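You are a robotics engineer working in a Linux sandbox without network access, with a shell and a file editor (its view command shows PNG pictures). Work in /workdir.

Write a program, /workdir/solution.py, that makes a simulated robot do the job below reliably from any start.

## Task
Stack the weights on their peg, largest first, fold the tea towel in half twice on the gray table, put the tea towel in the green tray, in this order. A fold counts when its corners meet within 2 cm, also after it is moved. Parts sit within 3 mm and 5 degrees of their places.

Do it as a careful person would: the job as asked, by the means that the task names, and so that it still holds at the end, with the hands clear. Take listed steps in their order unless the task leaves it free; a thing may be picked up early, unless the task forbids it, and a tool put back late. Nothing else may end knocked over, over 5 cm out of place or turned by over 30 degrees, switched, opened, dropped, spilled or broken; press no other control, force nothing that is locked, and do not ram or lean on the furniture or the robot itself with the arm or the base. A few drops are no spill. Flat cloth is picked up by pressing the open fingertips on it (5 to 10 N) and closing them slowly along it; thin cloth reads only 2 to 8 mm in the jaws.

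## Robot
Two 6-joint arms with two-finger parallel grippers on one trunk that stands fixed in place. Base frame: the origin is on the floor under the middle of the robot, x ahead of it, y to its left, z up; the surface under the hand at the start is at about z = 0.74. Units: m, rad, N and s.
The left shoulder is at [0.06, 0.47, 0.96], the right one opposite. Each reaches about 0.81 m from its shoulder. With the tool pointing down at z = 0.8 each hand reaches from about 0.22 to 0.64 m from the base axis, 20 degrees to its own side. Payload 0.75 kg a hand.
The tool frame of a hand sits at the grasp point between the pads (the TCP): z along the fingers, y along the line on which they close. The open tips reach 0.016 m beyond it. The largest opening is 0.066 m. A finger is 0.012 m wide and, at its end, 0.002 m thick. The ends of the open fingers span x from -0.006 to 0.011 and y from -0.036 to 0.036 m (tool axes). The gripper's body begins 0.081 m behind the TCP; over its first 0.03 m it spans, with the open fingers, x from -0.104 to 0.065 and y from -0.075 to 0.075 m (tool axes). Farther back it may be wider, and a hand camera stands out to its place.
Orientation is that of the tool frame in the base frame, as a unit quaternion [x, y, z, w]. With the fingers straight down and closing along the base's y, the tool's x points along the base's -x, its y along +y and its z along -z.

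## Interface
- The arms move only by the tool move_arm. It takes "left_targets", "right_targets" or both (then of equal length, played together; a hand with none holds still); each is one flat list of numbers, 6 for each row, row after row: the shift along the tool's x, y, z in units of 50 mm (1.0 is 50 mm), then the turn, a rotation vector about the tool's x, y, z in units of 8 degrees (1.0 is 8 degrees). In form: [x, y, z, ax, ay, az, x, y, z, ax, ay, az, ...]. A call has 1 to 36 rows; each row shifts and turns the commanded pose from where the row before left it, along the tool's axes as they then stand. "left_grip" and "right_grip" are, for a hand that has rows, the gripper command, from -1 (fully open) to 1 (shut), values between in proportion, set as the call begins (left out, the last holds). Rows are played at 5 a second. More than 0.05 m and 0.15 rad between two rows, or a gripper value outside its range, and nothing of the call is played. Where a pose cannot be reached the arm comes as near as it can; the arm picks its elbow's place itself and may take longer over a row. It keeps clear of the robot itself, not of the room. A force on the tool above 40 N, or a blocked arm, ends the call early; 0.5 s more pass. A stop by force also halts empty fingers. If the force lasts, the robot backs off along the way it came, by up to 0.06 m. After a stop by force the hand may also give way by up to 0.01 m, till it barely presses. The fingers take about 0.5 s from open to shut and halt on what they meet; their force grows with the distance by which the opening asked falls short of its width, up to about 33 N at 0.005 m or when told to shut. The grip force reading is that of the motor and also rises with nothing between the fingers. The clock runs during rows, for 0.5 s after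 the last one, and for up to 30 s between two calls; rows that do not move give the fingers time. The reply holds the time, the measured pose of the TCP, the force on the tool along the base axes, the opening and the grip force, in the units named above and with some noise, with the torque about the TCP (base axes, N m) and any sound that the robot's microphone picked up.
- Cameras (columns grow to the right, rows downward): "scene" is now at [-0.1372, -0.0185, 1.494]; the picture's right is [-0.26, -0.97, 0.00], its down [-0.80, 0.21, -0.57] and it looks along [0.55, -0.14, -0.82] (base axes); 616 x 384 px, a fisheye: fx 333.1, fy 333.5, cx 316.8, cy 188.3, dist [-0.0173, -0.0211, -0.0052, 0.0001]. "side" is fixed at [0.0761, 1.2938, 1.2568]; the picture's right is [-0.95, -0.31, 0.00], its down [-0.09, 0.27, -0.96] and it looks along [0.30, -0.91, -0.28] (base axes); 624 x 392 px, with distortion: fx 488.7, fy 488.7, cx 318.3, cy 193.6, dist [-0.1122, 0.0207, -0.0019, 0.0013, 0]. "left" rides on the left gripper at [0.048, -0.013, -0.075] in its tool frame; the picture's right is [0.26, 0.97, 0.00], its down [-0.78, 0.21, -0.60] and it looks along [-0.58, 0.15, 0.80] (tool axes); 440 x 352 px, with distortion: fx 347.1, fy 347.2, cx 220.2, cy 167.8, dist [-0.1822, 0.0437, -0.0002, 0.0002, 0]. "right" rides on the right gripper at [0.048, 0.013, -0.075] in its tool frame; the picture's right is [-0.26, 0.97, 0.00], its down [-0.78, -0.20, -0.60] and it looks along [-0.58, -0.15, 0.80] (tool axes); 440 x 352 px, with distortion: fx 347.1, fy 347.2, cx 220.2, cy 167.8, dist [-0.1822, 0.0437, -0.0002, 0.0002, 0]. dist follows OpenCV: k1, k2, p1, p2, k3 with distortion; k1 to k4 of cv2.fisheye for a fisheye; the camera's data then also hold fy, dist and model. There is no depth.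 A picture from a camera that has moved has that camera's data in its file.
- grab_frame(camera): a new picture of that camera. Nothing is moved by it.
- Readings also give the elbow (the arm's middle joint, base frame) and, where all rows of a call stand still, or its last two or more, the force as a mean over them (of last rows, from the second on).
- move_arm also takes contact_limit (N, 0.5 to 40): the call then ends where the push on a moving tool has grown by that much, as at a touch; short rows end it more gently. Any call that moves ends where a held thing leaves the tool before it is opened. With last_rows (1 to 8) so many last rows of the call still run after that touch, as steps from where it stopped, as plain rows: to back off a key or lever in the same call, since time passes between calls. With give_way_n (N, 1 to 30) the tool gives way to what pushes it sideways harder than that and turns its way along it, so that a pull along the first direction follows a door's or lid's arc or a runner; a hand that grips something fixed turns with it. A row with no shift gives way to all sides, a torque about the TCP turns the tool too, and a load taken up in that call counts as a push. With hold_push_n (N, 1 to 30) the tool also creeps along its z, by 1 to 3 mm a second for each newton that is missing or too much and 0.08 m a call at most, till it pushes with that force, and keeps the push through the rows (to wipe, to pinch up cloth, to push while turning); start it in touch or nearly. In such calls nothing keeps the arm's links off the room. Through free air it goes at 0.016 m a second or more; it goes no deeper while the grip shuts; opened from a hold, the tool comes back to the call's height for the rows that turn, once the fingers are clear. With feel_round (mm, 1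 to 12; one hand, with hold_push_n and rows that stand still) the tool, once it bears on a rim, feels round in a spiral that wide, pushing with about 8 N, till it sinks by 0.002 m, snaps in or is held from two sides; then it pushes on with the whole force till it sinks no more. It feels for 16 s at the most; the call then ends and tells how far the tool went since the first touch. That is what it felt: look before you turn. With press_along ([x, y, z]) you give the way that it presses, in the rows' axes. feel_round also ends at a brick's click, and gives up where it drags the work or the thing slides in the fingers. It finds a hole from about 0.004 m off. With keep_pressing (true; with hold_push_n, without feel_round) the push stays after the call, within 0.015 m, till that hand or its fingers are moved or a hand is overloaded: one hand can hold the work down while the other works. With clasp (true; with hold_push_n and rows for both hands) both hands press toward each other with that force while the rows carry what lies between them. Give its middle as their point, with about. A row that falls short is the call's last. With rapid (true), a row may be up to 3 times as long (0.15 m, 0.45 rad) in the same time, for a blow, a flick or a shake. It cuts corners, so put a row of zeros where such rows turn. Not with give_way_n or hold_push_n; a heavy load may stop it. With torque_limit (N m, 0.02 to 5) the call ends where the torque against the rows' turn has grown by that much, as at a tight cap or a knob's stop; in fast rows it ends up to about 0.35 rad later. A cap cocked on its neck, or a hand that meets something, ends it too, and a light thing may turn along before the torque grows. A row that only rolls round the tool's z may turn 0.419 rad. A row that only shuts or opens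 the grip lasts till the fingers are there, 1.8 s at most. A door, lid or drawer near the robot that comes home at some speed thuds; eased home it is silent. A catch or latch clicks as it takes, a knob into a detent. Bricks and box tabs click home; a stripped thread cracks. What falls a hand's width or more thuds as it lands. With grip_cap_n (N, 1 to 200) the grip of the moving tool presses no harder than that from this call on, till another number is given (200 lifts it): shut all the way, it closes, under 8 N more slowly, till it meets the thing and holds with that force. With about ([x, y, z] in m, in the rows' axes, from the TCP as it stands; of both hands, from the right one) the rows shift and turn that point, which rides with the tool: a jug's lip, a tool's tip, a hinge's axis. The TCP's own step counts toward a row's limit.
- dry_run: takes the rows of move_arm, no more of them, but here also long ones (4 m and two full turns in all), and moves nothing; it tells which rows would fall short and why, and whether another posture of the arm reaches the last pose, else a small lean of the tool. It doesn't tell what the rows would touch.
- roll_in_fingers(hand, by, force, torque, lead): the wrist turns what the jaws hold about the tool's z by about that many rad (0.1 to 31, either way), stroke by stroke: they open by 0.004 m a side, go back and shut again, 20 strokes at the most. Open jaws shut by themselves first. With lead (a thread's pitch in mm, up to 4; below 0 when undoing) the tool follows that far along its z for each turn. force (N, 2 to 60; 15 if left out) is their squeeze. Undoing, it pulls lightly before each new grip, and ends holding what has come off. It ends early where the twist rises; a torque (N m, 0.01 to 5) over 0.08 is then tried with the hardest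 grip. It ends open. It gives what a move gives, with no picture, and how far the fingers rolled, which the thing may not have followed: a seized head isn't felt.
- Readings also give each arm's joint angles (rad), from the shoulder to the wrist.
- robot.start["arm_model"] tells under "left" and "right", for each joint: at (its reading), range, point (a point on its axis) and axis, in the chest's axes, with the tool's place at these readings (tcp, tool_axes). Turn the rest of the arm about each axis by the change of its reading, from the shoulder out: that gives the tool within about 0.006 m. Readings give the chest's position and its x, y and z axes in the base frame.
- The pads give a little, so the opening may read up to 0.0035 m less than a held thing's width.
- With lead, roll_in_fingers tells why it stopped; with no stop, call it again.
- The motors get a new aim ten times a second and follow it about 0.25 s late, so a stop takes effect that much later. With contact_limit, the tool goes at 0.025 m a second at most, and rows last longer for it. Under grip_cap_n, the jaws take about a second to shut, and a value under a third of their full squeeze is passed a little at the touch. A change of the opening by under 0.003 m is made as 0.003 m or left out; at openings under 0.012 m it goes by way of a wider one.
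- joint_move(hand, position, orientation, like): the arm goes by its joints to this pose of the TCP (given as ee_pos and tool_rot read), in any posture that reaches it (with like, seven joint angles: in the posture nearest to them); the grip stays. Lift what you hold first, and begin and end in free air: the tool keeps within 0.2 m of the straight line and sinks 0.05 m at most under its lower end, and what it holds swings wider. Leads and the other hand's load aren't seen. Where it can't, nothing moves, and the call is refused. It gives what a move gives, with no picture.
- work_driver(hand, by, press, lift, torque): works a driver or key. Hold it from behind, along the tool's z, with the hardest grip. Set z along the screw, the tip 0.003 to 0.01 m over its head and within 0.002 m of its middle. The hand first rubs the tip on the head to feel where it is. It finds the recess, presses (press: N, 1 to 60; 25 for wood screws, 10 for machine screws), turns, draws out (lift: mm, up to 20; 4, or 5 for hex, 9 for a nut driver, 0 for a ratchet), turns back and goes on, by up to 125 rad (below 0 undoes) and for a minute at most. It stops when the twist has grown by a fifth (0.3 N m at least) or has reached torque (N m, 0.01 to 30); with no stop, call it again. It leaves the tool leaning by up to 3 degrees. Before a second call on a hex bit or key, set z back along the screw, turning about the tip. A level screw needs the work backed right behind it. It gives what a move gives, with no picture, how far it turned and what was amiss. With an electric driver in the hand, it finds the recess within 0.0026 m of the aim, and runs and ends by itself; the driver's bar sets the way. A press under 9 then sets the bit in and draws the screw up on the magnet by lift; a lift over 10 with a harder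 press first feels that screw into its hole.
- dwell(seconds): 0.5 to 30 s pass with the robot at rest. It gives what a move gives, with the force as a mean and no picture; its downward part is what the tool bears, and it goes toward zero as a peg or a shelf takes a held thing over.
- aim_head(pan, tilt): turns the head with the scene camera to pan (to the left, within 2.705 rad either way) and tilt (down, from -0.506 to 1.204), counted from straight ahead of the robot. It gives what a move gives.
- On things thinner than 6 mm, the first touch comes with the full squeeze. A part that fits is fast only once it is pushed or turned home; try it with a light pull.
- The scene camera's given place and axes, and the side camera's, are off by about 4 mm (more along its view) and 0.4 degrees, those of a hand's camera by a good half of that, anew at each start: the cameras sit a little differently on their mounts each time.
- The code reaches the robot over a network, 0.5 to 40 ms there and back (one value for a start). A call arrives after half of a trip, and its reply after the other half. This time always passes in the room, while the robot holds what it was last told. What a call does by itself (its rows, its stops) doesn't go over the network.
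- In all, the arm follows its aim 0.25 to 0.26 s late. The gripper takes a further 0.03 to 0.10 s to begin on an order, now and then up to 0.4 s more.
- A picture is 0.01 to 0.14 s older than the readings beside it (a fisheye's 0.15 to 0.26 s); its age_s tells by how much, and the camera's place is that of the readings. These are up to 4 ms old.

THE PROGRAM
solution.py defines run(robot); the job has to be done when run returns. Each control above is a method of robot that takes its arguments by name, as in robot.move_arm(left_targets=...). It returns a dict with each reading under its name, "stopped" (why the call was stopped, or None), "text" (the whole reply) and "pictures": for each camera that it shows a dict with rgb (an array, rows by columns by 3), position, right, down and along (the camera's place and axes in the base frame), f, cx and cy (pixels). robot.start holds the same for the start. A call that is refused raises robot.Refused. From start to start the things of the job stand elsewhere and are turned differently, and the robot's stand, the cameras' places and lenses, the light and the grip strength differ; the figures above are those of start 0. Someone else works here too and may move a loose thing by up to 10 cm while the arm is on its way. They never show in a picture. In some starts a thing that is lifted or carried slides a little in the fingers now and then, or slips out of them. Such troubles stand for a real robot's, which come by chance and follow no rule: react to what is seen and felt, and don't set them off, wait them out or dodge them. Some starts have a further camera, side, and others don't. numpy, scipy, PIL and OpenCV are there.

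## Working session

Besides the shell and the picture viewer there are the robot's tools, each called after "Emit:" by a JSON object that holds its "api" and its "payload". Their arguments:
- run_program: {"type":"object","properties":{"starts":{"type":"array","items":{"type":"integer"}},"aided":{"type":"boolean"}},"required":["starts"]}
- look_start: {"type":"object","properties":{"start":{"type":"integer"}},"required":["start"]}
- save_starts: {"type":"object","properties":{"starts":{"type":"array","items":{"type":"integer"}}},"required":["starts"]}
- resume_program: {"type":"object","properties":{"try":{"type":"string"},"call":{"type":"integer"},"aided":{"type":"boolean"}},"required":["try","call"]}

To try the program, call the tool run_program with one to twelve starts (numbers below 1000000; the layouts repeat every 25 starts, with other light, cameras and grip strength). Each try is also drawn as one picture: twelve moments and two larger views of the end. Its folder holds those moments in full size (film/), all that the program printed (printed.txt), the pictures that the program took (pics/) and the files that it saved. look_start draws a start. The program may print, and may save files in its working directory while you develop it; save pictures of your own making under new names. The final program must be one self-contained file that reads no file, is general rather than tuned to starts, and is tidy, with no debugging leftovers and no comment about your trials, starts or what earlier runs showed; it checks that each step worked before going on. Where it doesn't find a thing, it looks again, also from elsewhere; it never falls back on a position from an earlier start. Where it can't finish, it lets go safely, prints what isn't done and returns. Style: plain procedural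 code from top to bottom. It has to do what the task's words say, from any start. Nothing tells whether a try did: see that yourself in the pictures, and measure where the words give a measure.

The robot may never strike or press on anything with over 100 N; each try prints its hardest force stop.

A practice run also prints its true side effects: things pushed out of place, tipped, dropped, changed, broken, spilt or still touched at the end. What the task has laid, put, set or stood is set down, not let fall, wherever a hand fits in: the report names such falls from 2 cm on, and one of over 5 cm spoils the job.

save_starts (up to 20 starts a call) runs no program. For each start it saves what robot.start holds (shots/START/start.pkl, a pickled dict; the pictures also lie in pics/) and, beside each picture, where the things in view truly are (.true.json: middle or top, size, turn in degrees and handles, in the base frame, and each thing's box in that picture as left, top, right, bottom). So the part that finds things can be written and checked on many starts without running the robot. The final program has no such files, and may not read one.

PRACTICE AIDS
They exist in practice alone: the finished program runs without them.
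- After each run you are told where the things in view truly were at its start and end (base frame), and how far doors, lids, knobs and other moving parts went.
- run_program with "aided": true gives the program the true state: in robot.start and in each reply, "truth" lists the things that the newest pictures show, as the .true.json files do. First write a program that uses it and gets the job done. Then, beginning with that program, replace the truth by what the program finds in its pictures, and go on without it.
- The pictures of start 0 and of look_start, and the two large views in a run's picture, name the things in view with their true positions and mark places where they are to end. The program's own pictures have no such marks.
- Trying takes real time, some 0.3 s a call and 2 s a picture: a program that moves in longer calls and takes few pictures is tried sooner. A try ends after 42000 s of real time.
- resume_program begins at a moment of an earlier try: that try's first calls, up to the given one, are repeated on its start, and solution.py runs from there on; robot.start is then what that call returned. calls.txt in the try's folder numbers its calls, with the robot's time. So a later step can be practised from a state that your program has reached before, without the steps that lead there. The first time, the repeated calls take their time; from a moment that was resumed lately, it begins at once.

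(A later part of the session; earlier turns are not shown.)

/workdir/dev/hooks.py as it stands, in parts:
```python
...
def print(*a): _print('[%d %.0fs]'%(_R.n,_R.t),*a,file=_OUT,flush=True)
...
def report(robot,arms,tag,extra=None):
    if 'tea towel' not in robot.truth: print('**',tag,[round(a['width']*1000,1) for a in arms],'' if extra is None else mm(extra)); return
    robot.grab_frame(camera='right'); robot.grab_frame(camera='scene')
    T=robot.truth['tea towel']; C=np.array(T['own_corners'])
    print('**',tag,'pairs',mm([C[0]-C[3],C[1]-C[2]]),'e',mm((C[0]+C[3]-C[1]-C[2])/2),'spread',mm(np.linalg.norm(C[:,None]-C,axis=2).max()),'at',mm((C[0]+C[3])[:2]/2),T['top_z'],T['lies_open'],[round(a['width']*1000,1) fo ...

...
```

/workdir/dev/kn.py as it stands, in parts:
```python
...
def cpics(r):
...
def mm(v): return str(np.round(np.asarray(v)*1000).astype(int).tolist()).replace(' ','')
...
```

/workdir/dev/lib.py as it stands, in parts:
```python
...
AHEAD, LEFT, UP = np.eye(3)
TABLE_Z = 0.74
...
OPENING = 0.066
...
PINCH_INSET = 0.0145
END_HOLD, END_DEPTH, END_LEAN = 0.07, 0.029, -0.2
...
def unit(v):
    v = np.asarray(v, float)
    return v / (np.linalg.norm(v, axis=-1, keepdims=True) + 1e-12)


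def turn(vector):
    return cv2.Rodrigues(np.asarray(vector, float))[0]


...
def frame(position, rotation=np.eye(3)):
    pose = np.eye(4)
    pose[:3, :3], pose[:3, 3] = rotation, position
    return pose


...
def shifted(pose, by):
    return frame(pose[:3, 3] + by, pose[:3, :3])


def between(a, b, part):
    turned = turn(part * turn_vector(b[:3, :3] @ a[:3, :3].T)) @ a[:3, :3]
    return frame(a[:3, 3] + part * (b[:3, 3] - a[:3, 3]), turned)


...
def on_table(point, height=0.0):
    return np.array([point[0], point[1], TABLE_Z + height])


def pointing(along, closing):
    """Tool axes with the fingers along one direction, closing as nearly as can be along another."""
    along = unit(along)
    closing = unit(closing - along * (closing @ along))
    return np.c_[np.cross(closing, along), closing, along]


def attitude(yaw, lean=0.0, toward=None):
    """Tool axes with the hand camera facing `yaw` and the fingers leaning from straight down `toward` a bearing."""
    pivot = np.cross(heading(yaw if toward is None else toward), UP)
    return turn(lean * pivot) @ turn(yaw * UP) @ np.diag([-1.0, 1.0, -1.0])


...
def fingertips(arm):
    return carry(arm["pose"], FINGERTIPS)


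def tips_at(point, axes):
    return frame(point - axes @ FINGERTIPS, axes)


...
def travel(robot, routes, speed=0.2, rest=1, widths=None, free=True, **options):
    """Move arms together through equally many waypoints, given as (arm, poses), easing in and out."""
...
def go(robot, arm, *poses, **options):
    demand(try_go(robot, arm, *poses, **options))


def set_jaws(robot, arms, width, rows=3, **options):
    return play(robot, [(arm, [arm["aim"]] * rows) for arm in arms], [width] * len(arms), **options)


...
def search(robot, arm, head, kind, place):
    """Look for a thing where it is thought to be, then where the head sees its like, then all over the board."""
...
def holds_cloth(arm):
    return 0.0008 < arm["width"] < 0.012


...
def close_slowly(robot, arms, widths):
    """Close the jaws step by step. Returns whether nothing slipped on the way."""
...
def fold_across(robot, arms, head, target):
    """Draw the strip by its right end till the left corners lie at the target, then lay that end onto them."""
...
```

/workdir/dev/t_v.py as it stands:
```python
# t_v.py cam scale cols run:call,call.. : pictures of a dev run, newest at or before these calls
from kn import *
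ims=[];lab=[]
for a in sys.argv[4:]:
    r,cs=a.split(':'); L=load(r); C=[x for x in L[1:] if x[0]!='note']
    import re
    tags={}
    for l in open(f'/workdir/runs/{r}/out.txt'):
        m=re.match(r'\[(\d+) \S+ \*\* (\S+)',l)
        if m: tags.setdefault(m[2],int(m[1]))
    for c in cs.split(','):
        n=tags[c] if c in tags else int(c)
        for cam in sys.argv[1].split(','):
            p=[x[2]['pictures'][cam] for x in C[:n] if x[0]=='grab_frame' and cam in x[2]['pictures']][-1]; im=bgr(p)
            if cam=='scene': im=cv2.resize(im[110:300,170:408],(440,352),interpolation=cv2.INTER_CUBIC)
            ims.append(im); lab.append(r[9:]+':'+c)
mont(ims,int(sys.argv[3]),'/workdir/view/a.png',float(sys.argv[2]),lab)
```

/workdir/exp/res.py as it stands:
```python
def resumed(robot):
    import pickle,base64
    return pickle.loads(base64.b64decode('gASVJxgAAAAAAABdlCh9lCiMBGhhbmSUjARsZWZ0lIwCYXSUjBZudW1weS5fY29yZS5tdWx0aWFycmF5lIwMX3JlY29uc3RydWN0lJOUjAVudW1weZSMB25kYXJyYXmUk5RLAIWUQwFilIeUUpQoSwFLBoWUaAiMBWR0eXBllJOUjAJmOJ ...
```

```bash
cd /workdir/dev && cat > t_fl.py <<'E'
from kn import *
import glob
for f in sorted(glob.glob('/workdir/runs/05[26]_start*/out.txt')):
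    r=f.split('/')[3]
    try: arms,P,T=cpics(r)
    except Exception as e: print(r,e); continue
    if 'r-shut' not in T: continue
    s=T['r-shut']; o=on_table(fingertips(s['arms'][1])); u=T['up']; ou=fingertips(u['arms'][1])
    print(r[:3]+':'+r[9:],'open',mm(T['r-open']['C'][1:3]-o).ljust(28),'shut',mm(s['C'][1:3]-o).ljust(28),'Ltip',mm(fingertips(s['arms'][0])-o),'up',mm(u['C'][1:3]-ou))
E
python3 t_fl.py; python3 t_v.py right 0.75 6 052_start226:r-open,r-mid,r-in,r-shut,up,half 056_start252:r-open,r-mid,r-in,r-shut,up,half 052_start222:r-open,r-mid,r-in,r-shut,up,half  051_start214:r-open,r-mid,r-in,r-shut,up,half
```

```text
052:208 open [[-34,-39,16],[-4,-50,8]]    shut [[-32,-41,17],[-23,-56,13]]  Ltip [8,30,117] up [[-46,-33,15],[-44,-49,19]]
052:213 open [[-23,-46,8],[-22,-60,9]]    shut [[-23,-47,8],[-23,-61,8]]    Ltip [8,27,119] up [[-25,-53,4],[-13,-68,7]]
052:216 open [[-39,-47,15],[-13,-58,4]]   shut [[-39,-47,12],[-24,-62,7]]   Ltip [13,30,118] up [[-38,-53,12],[-29,-67,15]]
052:220 open [[-32,-47,14],[-31,-61,15]]  shut [[-32,-47,13],[-30,-61,12]]  Ltip [12,29,119] up [[-34,-49,11],[-28,-66,14]]
052:221 open [[-36,-41,17],[-6,-49,4]]    shut [[-34,-43,15],[-33,-57,13]]  Ltip [12,30,117] up [[-48,-31,24],[-45,-48,28]]
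052:222 open [[-40,-40,16],[4,-42,1]]     shut [[-35,-43,16],[-25,-57,12]]  Ltip [11,30,118] up [[-29,-49,14],[-13,-62,15]]
052:223 open [[-34,-44,13],[-33,-58,14]]  shut [[-34,-44,11],[-33,-58,11]]  Ltip [10,29,118] up [[-47,-40,17],[-44,-55,22]]
052:224 open [[-23,-43,12],[-21,-57,12]]  shut [[-24,-42,11],[-21,-56,11]]  Ltip [10,29,117] up [[-44,-41,13],[-39,-55,18]]
052:225 open [[-24,-49,14],[-23,-63,14]]  shut [[-24,-48,12],[-24,-63,12]]  Ltip [12,28,120] up [[-46,-43,19],[-42,-59,24]]
052:226 open [[-39,-38,22],[3,-41,8]]     shut [[-37,-40,24],[1,-39,10]]    Ltip [12,31,118] up [[-57,2,31],[-58,-28,0]]
052:227 open [[-31,-49,17],[-6,-61,8]]    shut [[-31,-50,15],[-25,-66,13]]  Ltip [12,31,117] up [[-33,-52,16],[-21,-68,18]]
052:228 open [[-33,-42,14],[-10,-55,4]]   shut [[-30,-44,13],[-30,-59,11]]  Ltip [11,29,117] up [[-34,-49,11],[-26,-66,13]]
056:242 open [[-34,-45,16],[-5,-54,6]]    shut [[-31,-46,16],[-28,-61,14]]  Ltip [11,28,117] up [[-47,-37,22],[-46,-52,28]]
056:244 open [[-26,-43,11],[-25,-57,12]]  shut [[-27,-43,10],[-26,-57,11]]  Ltip [11,28,116] up [[-57,-29,19],[-56,-43,26]]
056:245 open [[-25,-49,17],[-8,-62,13]]   shut [[-24,-49,15],[-22,-63,16]]  Ltip [10,30,119] up [[-45,-40,21],[-44,-53,27]]
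056:246 open [[-33,-38,12],[-34,-51,15]]  shut [[-33,-38,13],[-34,-52,14]]  Ltip [10,30,119] up [[-52,-30,18],[-49,-45,23]]
056:248 open [[-39,-40,20],[-8,-49,4]]    shut [[-33,-43,17],[-32,-58,13]]  Ltip [9,29,117] up [[-50,-28,26],[-44,-50,27]]
056:249 open [[-29,-40,14],[0,-49,6]]     shut [[-27,-41,12],[-22,-56,12]]  Ltip [11,30,119] up [[-44,-40,16],[-41,-54,22]]
056:250 open [[-36,-45,14],[-14,-56,6]]   shut [[-35,-46,13],[-28,-60,11]]  Ltip [13,29,120] up [[-46,-46,17],[-43,-59,23]]
056:251 open [[-35,-39,17],[-4,-46,7]]    shut [[-31,-41,15],[-28,-55,15]]  Ltip [12,30,118] up [[-50,-32,18],[-40,-49,21]]
056:252 open [[-31,-51,21],[18,-45,1]]    shut [[-31,-51,20],[26,-29,1]]    Ltip [12,28,117] up [[-32,-54,12],[-21,-50,-56]]
056:253 open [[-22,-47,7],[-21,-61,8]]    shut [[-22,-47,6],[-21,-61,7]]    Ltip [11,30,116] up [[-26,-56,1],[-17,-69,6]]
056:254 open [[-31,-40,14],[-4,-50,6]]    shut [[-29,-41,12],[-29,-56,13]]  Ltip [12,31,115] up [[-52,-31,20],[-52,-47,27]]
056:260 open [[-14,-42,7],[10,-44,1]]     shut [[-25,-49,12],[-5,-58,6]]    Ltip [14,28,116] up [[-33,-52,14],[-26,-65,16]]
```

View /workdir/view/a.png

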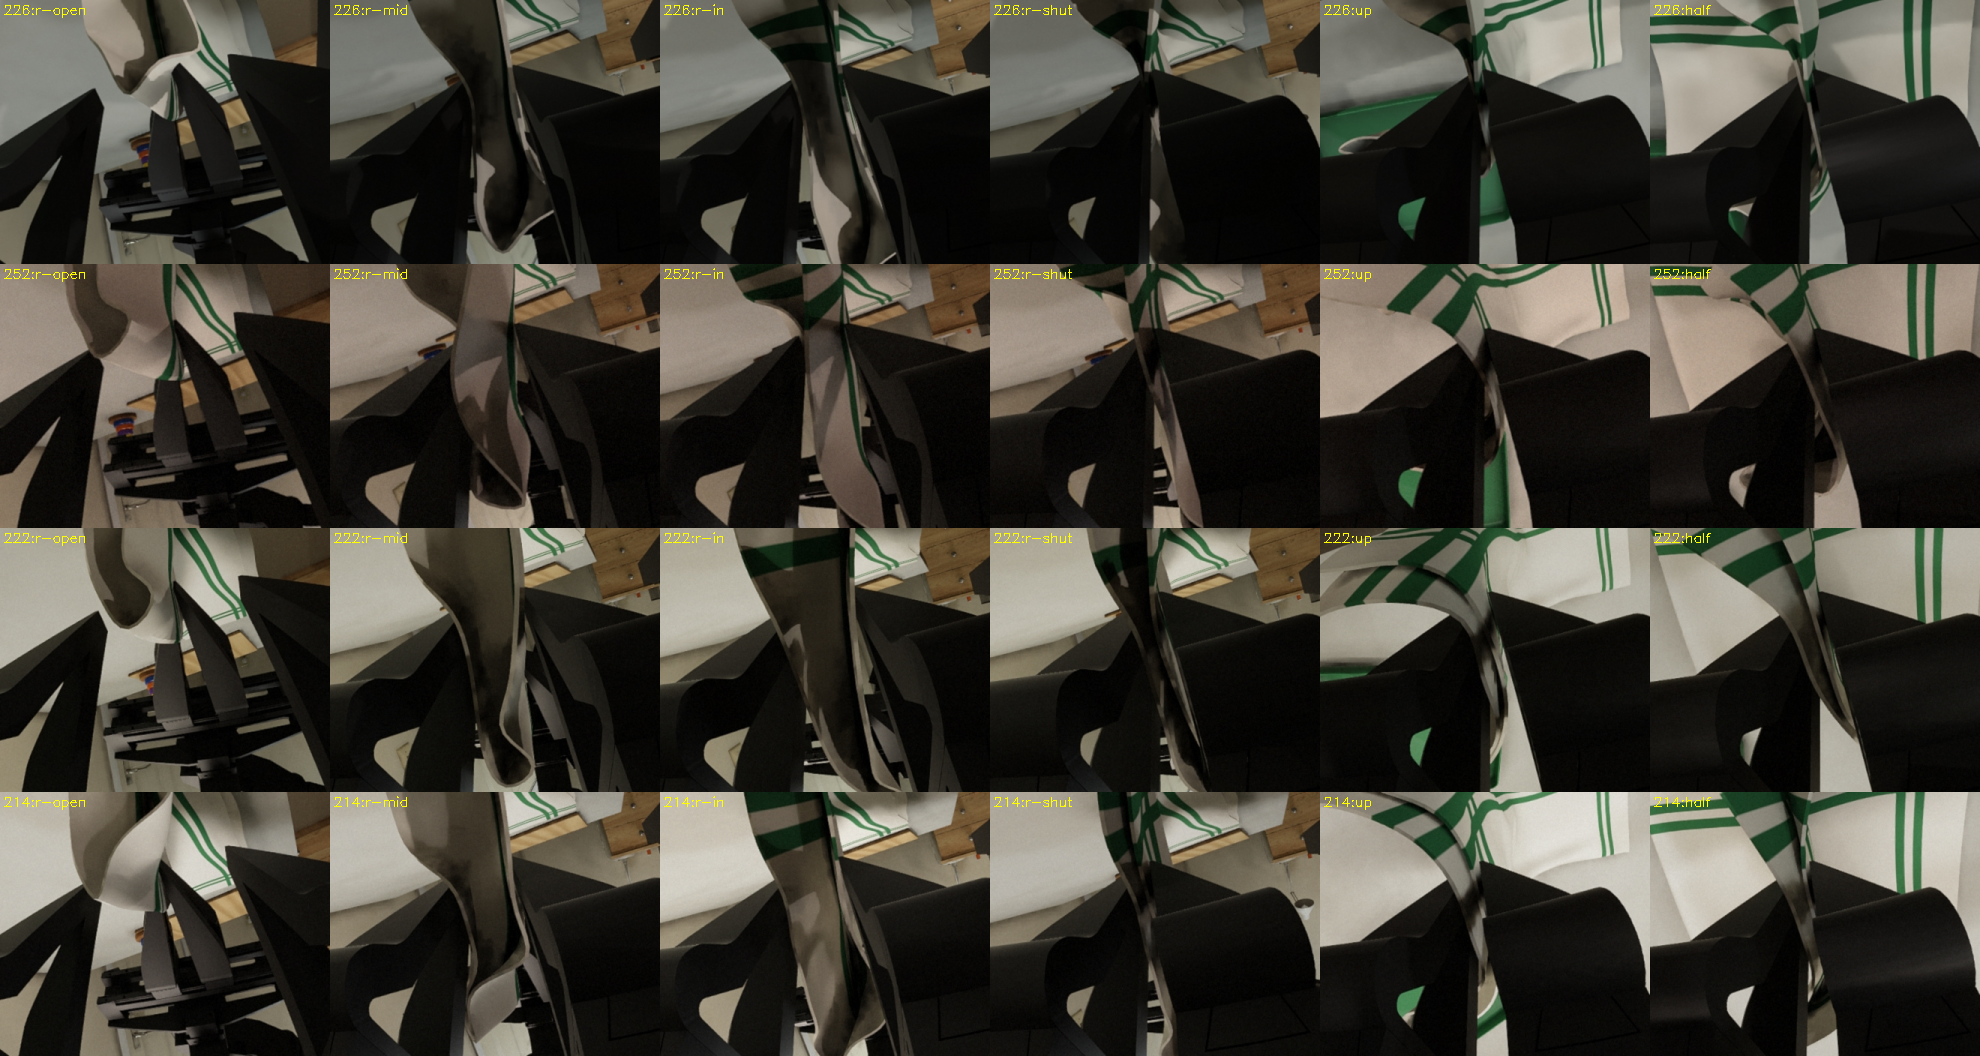

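```bash
cd /workdir/dev && cat > mkh.py <<'E'
# mkh.py RUN VARIANT -> exp/res.py, exp/hv.py ; prints the call to resume from
from kn import *
import subprocess,sys,re
run,var=sys.argv[1:3]
arms,P,T=cpics(run)
txt=open(f'/workdir/runs/{run}/out.txt').read()
edge,near,bound,end,limit=map(float,re.search(r'\] plan (.*)',txt)[1].split())
call=int(re.search(r'\[(\d+) \S+ \*\* r-open',txt)[1])
subprocess.run(['python3','mkresume.py',run,str(call)])
corner=on_table([max(near,.265),end]); hinge=unit(corner-on_table(fingertips(T['fold1']['arms'][0])))
open('/workdir/exp/hv.py','w').write(f"CORNER=np.array({corner.tolist()}); HINGE=np.array({hinge.tolist()}); TARGET=on_table([{near},{np.clip(bound+.36,limit-.03,limit)}]); HV='{var}'\n")
print(call)
E
cat > ../exp/h5.py <<'E'
def run(robot):
    arms,head,W=resumed(robot)
    left,right=arms; corner,hinge=CORNER,HINGE
    upward, inward, _ = turn(hinge * 1.5).T
    normal = np.cross(inward, upward)
    foot = corner + 0.006 * UP
    standing = frame(foot, pointing(0.81 * inward - 0.58 * upward, -normal))
    level = frame(foot, pointing(np.cos(END_LEAN) * inward + np.sin(END_LEAN) * upward, -normal))
    back=-left['pose'][:3,2]
    def astride(depth, height, part=1.0, aside=0.004):
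        return tips_at(foot + depth * inward + height * upward + aside * normal, between(standing, level, part)[:3, :3])
    print('normal',mm(normal))
    for k,(depth, least) in enumerate(((0.034, 0.0019), (0.047, 0.0019), (0.057, 0.0018), (0.047, 0.0017))):
        if k: set_jaws(robot, [right], 0.055, rows=1)
        report(robot, arms, 'r-open')
        go(robot, right, astride(depth - 0.003, 0.122, 0.6), astride(depth, 0.102), speed=0.07)
        set_jaws(robot, [right], 0.018, rows=1)
        report(robot, arms, 'r-mid')
        if 'B' in HV:
            go(robot, right, astride(END_DEPTH, END_HOLD), astride(END_DEPTH-0.004, END_HOLD-0.028, 0.45), speed=0.05)
            report(robot, arms, 'r-low')
        go(robot, right, astride(END_DEPTH, END_HOLD), speed=0.05)
        report(robot, arms, 'r-in')
        if 'L' in HV:
            poses=[a['pose'] for a in arms]
            travel(robot,[(a,[shifted(p,0.018*UP)]) for a,p in zip(arms,poses)],speed=0.06)
            report(robot, arms, 'r-lift')
            travel(robot,[(a,[p]) for a,p in zip(arms,poses)],speed=0.06)
            report(robot, arms, 'r-back')
        close_slowly(robot, [right], [0.0, 0.0])
        report(robot, arms, 'r-shut')
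        if 'P' in HV:
            poses=[a['pose'] for a in arms]
            travel(robot,[(a,[shifted(p,0.03*UP)]) for a,p in zip(arms,poses)],speed=0.06)
            report(robot, arms, 'r-lift')
            travel(robot,[(a,[p]) for a,p in zip(arms,poses)],speed=0.06)
            report(robot, arms, 'r-back')
            set_jaws(robot, [right], 0.018, rows=1)
            report(robot, arms, 'r-re')
            close_slowly(robot, [right], [0.0, 0.0])
            report(robot, arms, 'r-shut')
        if holds_cloth(right) and right["width"] > least and ('A' not in HV or k>1 or right['width']<0.00255):
            break
        set_jaws(robot, [right], OPENING, rows=1)
        go(robot, right, astride(-0.03, END_HOLD), astride(-0.03, 0.16, 0.5), astride(PINCH_INSET, 0.16, 0.5), speed=0.1)
    set_jaws(robot, [left], OPENING, rows=1)
    go(robot, left, shifted(left["pose"], 0.05 * back + 0.03 * UP),
       frame([corner[0] + 0.08, 0.2, TABLE_Z + 0.16], attitude(-np.pi / 2, 0.4)))
    fold_across(robot, arms, head, TARGET)
E
python3 mkh.py 056_start252 B && cd .. && python3 dev/build.py exp/res.py exp/hv.py exp/h5.py && python3 -c "import solution" && ls runs | tail -3; cat dev/build.py
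```

```text
339
056_start253
056_start254
056_start260
import sys,glob,os
os.chdir('/workdir')
parts=[open(f).read().strip('\n') for f in sorted(glob.glob('src/*.py'))]
lib='\n\n\n'.join(parts)+'\n'
open('dev/lib.py','w').write(lib+'\ndef note(*a,**k): pass\n')
if len(sys.argv)>1 and sys.argv[1]=='final':
    lib='\n'.join(l for l in lib.split('\n') if not l.rstrip().endswith('#D'))
    open('solution.py','w').write(lib)
elif len(sys.argv)>1:
    extra=''.join('\n\n'+open(f).read() for f in sys.argv[1:] if f!='dev')
    open('solution.py','w').write(lib+extra+'\n\n'+open('dev/hooks.py').read())
```

Emit:
{"api": "resume_program", "payload": {"try": "056_start252", "call": 339, "aided": true}}

```text
start 252: the program ran to its end; ended at 471 s after 39 calls; force stops 0; side effects: none; picture: runs/057_start252/film.png
truly, at the start (base frame, m): peg stand middle [0.672, 0.37, 0.793], turned 82.0 degrees; blue pattern weight middle [0.339, 0.391, 0.753], turned 134.0 degrees; orange pattern weight middle [0.497, 0.255, 0.756], turned -150.0 degrees; purple pattern weight middle [0.423, 0.314, 0.756], turned -87.0 degrees; yellow pattern weight middle [0.489, 0.384, 0.756], turned 88.0 degrees; red pattern weight middle [0.546, 0.4, 0.756], turned 56.0 degrees; tea towel middle [0.557, -0.019, 0.741], its own corners [[0.396, 0.211, 0.741], [0.397, -0.232, 0.741], [0.712, -0.242, 0.742], [0.712, 0.201, 0.741]], 100% lying open; gray table top [0.682, -0.18, 0.74], turned 90.0 degrees; linen tray top [0.644, -0.424, 0.744], turned -99.0 degrees; weights board middle [0.503, 0.338, 0.744], turned 88.0 degrees
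truly, at the end (base frame, m): peg stand middle [0.73, 0.329, 0.786], turned 67.0 degrees; blue pattern weight middle [0.73, 0.329, 0.759], turned -125.0 degrees; orange pattern weight middle [0.729, 0.329, 0.773], turned 166.0 degrees; purple pattern weight middle [0.73, 0.328, 0.787], turned -25.0 degrees; yellow pattern weight middle [0.729, 0.328, 0.801], turned 26.0 degrees; red pattern weight middle [0.729, 0.329, 0.815], turned -8.0 degrees; tea towel middle [0.38, -0.157, 0.746], its own corners [[0.304, -0.045, 0.741], [0.303, -0.053, 0.746], [0.333, -0.177, 0.747], [0.303, -0.057, 0.741]], 26% lying open; gray table top [0.682, -0.18, 0.74], turned 90.0 degrees; linen tray top [0.644, -0.424, 0.744], turned -99.0 degrees; weights board middle [0.499, 0.339, 0.744], turned 88.0 degrees; green tray middle [0.644, -0.424, 0.755], turned -99.0 degrees
```

```bash
cd /workdir && cut -c1-170 runs/057_start252/out.txt; cat dev/rv.py
```

```text
[0 0s] VAR 1
[0 0s] normal [948,-312,-71]
[2 0s] ** r-open pairs [[2,11,0],[-49,-6,20]] e [-4,428,-10] spread 437 at [320,214] 0.888 0.35 [2.2, 54.8] 
[6 442s] ** r-mid pairs [[2,11,0],[-55,-14,19]] e [-7,424,-10] spread 437 at [320,214] 0.886 0.35 [2.2, 17.8] 
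[9 445s] ** r-low pairs [[2,11,0],[-58,-21,20]] e [-7,420,-10] spread 437 at [320,214] 0.885 0.35 [2.2, 17.8] 
[12 447s] ** r-in pairs [[2,11,0],[-59,-17,21]] e [-8,422,-11] spread 437 at [320,214] 0.887 0.35 [2.2, 17.8] 
[16 448s] ** r-shut pairs [[2,11,0],[-55,-22,18]] e [-11,422,-9] spread 439 at [320,214] 0.887 0.35 [2.2, 2.6] 
[20 458s] crossing 0.38 [344.  -86.4 743. ] [ -6. -47.   0.]
[22 458s] ** up pairs [[0,12,0],[-16,13,51]] e [-45,300,-226] spread 393 at [304,-50] 1.01 0.33 [65.6, 2.3] 
[25 460s] crossing 0.44 [ 373.3 -232.6  883.3] [8.9 1.  2. ]
[25 460s] out [110,-994,0] held [9,1,2]
[29 464s] ** half pairs [[1,12,0],[7,14,36]] e [-31,161,-93] spread 198 at [304,-51] 0.867 0.27 [65.6, 2.0] 
[29 464s] crossing 0.48 [ 350.1 -158.2  824.2] [5.  0.5 3. ]
[30 464s] crossing 0.37 [344.1 -87.4 743. ] [ 0.1 -1.   0. ]
[30 464s] crossing 0.33 [344.8 -84.4 743. ] [0.7 3.1 0. ]
[30 464s] aim [1,3,0] [9,1,2] [5,1,3]
[34 467s] ** down pairs [[1,12,0],[-17,62,-6]] e [-14,58,-52] spread 112 at [304,-51] 0.796 0.25 [65.6, 2.0] [[0,0,2],[-4,-5,1]]
[38 470s] ** fold2 pairs [[1,12,0],[-30,124,-1]] e [-15,64,-6] spread 135 at [304,-51] 0.775 0.26 [65.6, 66.0] 
[39 470s] crossing 0.38 [340.1 -87.9 747. ] [-4.  -0.4  0. ]
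[39 470s] real 113 s, cpu 2 s
# rv.py RUN_startS tagregex cams cols scale [size]: pictures at tags of a resumed run
import re
from rep import *
run,pat,cams,cols,scale=sys.argv[1:6]; size=float(sys.argv[6]) if len(sys.argv)>6 else .5; which=sys.argv[7] if len(sys.argv)>7 else 'all'
ims=[];lb=[]
for r in run.split(','):
  L=[x for x in load(r)[1:] if x[0]!='note']
  for l in open(f'/workdir/runs/{r}/out.txt'):
    m=re.match(r'\[(\d+) \d+s\] \*\* (\S+)',l)
    if m and re.fullmatch(pat,m[2]):
        n=int(m[1]); T=[t for _,k,x in L[:n] for t in x.get('truth',[]) if t['name']=='tea towel'][-1]
        for cam in cams.split(','):
            Q=[x['pictures'][cam] for nm,k,x in L[max(0,n-5):n] if nm=='grab_frame' and k['camera']==cam]
            if not Q: continue
            p=dict(Q[-1]); p['pose']=reported_pose(p); im=bgr(p); C=np.array(T['own_corners']); c=dict(all=np.mean(T['corners'],0),L=C[[0,3]].mean(0)+[.05,0,0],R=C[[1,2]].mean(0))[which]; c[2]=(T['top_z']+.76)/2; px=project(p,[c])[0]
            if cam in('side','scene'):
                k=int(p['f']*size/np.linalg.norm(c-p['pose'][:3,3])); im=cv2.resize(cv2.getRectSubPix(im,(k,int(k*.8)),(float(px[0]),float(px[1]))),(440,352),interpolation=cv2.INTER_CUBIC)
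            im=(np.clip(im/np.percentile(im,98),0,1)**1.5*245).astype(np.uint8)
            ims.append(im); lb.append(f'{r[:3]} {m[2]} {cam}')
print(len(ims)); mont(ims,int(cols),'/workdir/view/a.png',float(scale),lb)
```

```bash
cd /workdir && sed -i "s/HV='B'/HV='LP'/" exp/hv.py && python3 dev/build.py exp/res.py exp/hv.py exp/h5.py && cd dev && python3 rv.py 057_start252 'r-.*|up|half|down|fold2' right,scene 6 0.72 0.35 R
```

```text
18
```

View /workdir/view/a.png

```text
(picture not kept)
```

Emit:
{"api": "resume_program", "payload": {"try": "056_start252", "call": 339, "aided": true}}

```text
start 252: the program ran to its end; ended at 478 s after 55 calls; force stops 0; side effects: none; picture: runs/058_start252/film.png
truly, at the start (base frame, m): peg stand middle [0.672, 0.37, 0.793], turned 82.0 degrees; blue pattern weight middle [0.339, 0.391, 0.753], turned 134.0 degrees; orange pattern weight middle [0.497, 0.255, 0.756], turned -150.0 degrees; purple pattern weight middle [0.423, 0.314, 0.756], turned -87.0 degrees; yellow pattern weight middle [0.489, 0.384, 0.756], turned 88.0 degrees; red pattern weight middle [0.546, 0.4, 0.756], turned 56.0 degrees; tea towel middle [0.557, -0.019, 0.741], its own corners [[0.396, 0.211, 0.741], [0.397, -0.232, 0.741], [0.712, -0.242, 0.742], [0.712, 0.201, 0.741]], 100% lying open; gray table top [0.682, -0.18, 0.74], turned 90.0 degrees; linen tray top [0.644, -0.424, 0.744], turned -99.0 degrees; weights board middle [0.503, 0.338, 0.744], turned 88.0 degrees
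truly, at the end (base frame, m): peg stand middle [0.73, 0.329, 0.786], turned 67.0 degrees; blue pattern weight middle [0.73, 0.329, 0.759], turned -125.0 degrees; orange pattern weight middle [0.729, 0.329, 0.773], turned 166.0 degrees; purple pattern weight middle [0.73, 0.328, 0.787], turned -25.0 degrees; yellow pattern weight middle [0.729, 0.328, 0.801], turned 26.0 degrees; red pattern weight middle [0.729, 0.329, 0.815], turned -8.0 degrees; tea towel middle [0.386, -0.154, 0.746], its own corners [[0.314, -0.043, 0.741], [0.312, -0.047, 0.746], [0.33, -0.158, 0.747], [0.313, -0.056, 0.741]], 26% lying open; gray table top [0.682, -0.18, 0.74], turned 90.0 degrees; linen tray top [0.644, -0.424, 0.744], turned -99.0 degrees; weights board middle [0.499, 0.339, 0.744], turned 88.0 degrees; green tray middle [0.644, -0.424, 0.755], turned -99.0 degrees
```

```bash
cd /workdir && grep -F '**' runs/058_start252/out.txt | cut -c1-150
```

```text
[2 0s] ** r-open pairs [[2,11,0],[-49,-6,20]] e [-4,428,-10] spread 437 at [320,214] 0.888 0.35 [2.2, 54.8] 
[6 442s] ** r-mid pairs [[2,11,0],[-54,-14,19]] e [-8,424,-10] spread 437 at [320,214] 0.886 0.35 [2.2, 17.8] 
[9 444s] ** r-in pairs [[2,11,0],[-54,-13,18]] e [-7,424,-9] spread 437 at [320,214] 0.885 0.35 [2.2, 17.8] 
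[12 445s] ** r-lift pairs [[2,12,0],[-29,-25,17]] e [-16,408,-17] spread 427 at [323,212] 0.903 0.36 [2.1, 17.8] 
[15 447s] ** r-back pairs [[2,12,0],[-32,-19,10]] e [-22,410,-5] spread 426 at [323,212] 0.887 0.37 [2.1, 17.8] 
[19 449s] ** r-shut pairs [[2,12,0],[-33,-14,10]] e [-17,416,-7] spread 429 at [323,212] 0.888 0.37 [2.1, 2.5] 
[22 450s] ** r-lift pairs [[2,12,0],[-30,-15,10]] e [-17,412,-33] spread 427 at [324,207] 0.913 0.35 [2.1, 2.5] 
[25 452s] ** r-back pairs [[2,11,0],[-27,-14,12]] e [-20,412,-9] spread 424 at [324,207] 0.89 0.37 [2.1, 2.5] 
[28 453s] ** r-re pairs [[2,12,0],[-40,-27,11]] e [-27,406,-6] spread 426 at [324,207] 0.889 0.37 [2.1, 18.5] 
[32 455s] ** r-shut pairs [[2,12,0],[-36,-22,8]] e [-23,410,-8] spread 427 at [324,207] 0.888 0.37 [2.1, 2.4] 
[38 464s] ** up pairs [[1,12,0],[-5,13,2]] e [-32,304,-231] spread 392 at [314,-50] 1.012 0.33 [65.6, 2.3] 
[45 470s] ** half pairs [[1,12,0],[-4,14,4]] e [-33,166,-89] spread 202 at [314,-51] 0.865 0.27 [65.6, 2.3] 
[50 474s] ** down pairs [[1,13,0],[-12,81,23]] e [-12,61,-36] spread 112 at [314,-50] 0.795 0.25 [65.6, 2.4] [[0,1,1],[-3,-4,1]]
[54 478s] ** fold2 pairs [[1,13,0],[-18,111,-1]] e [-8,53,-6] spread 116 at [314,-50] 0.78 0.26 [65.6, 66.0] 
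```

```bash
cd /workdir/dev && python3 rv.py 058_start252 'r-.*|up|half|down|fold2' right,scene 8 0.55 0.35 R; grep -hF '** half' ../runs/056*/out.txt | cut -c1-100
```

```text
28
[332 417s] ** half pairs [[2,12,0],[10,3,-14]] e [-19,84,-119] spread 157 at [250,-7] 0.874 0.28 [65
[297 357s] ** half pairs [[0,13,0],[3,8,-14]] e [-8,120,-124] spread 185 at [261,20] 0.872 0.29 [65.
[303 377s] ** half pairs [[2,13,0],[2,10,-12]] e [-17,136,-129] spread 201 at [247,-14] 0.877 0.28 [
[285 362s] ** half pairs [[2,14,0],[5,-4,-11]] e [-10,97,-120] spread 161 at [254,31] 0.869 0.29 [65
[308 379s] ** half pairs [[0,11,0],[2,52,-10]] e [-16,124,-124] spread 202 at [269,-12] 0.874 0.28 [
[327 407s] ** half pairs [[1,13,0],[4,-5,-10]] e [-22,81,-116] spread 149 at [300,-46] 0.87 0.28 [65
[320 382s] ** half pairs [[2,13,0],[-3,15,-8]] e [-24,148,-122] spread 207 at [246,14] 0.873 0.28 [6
[325 399s] ** half pairs [[-1,12,0],[1,11,-11]] e [-12,130,-124] spread 192 at [252,21] 0.871 0.28 [
[363 461s] ** half pairs [[0,12,0],[-23,20,68]] e [-51,160,-79] spread 197 at [300,-57] 0.865 0.27 [
[354 411s] ** half pairs [[2,12,0],[-7,14,-13]] e [-29,157,-114] spread 211 at [256,22] 0.874 0.28 [
[319 388s] ** half pairs [[-2,14,0],[3,31,-17]] e [-11,118,-124] spread 194 at [302,-20] 0.874 0.28 
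[378 470s] ** half pairs [[-3,12,0],[10,7,-7]] e [-11,92,-118] spread 159 at [312,-52] 0.871 0.29 [6
```

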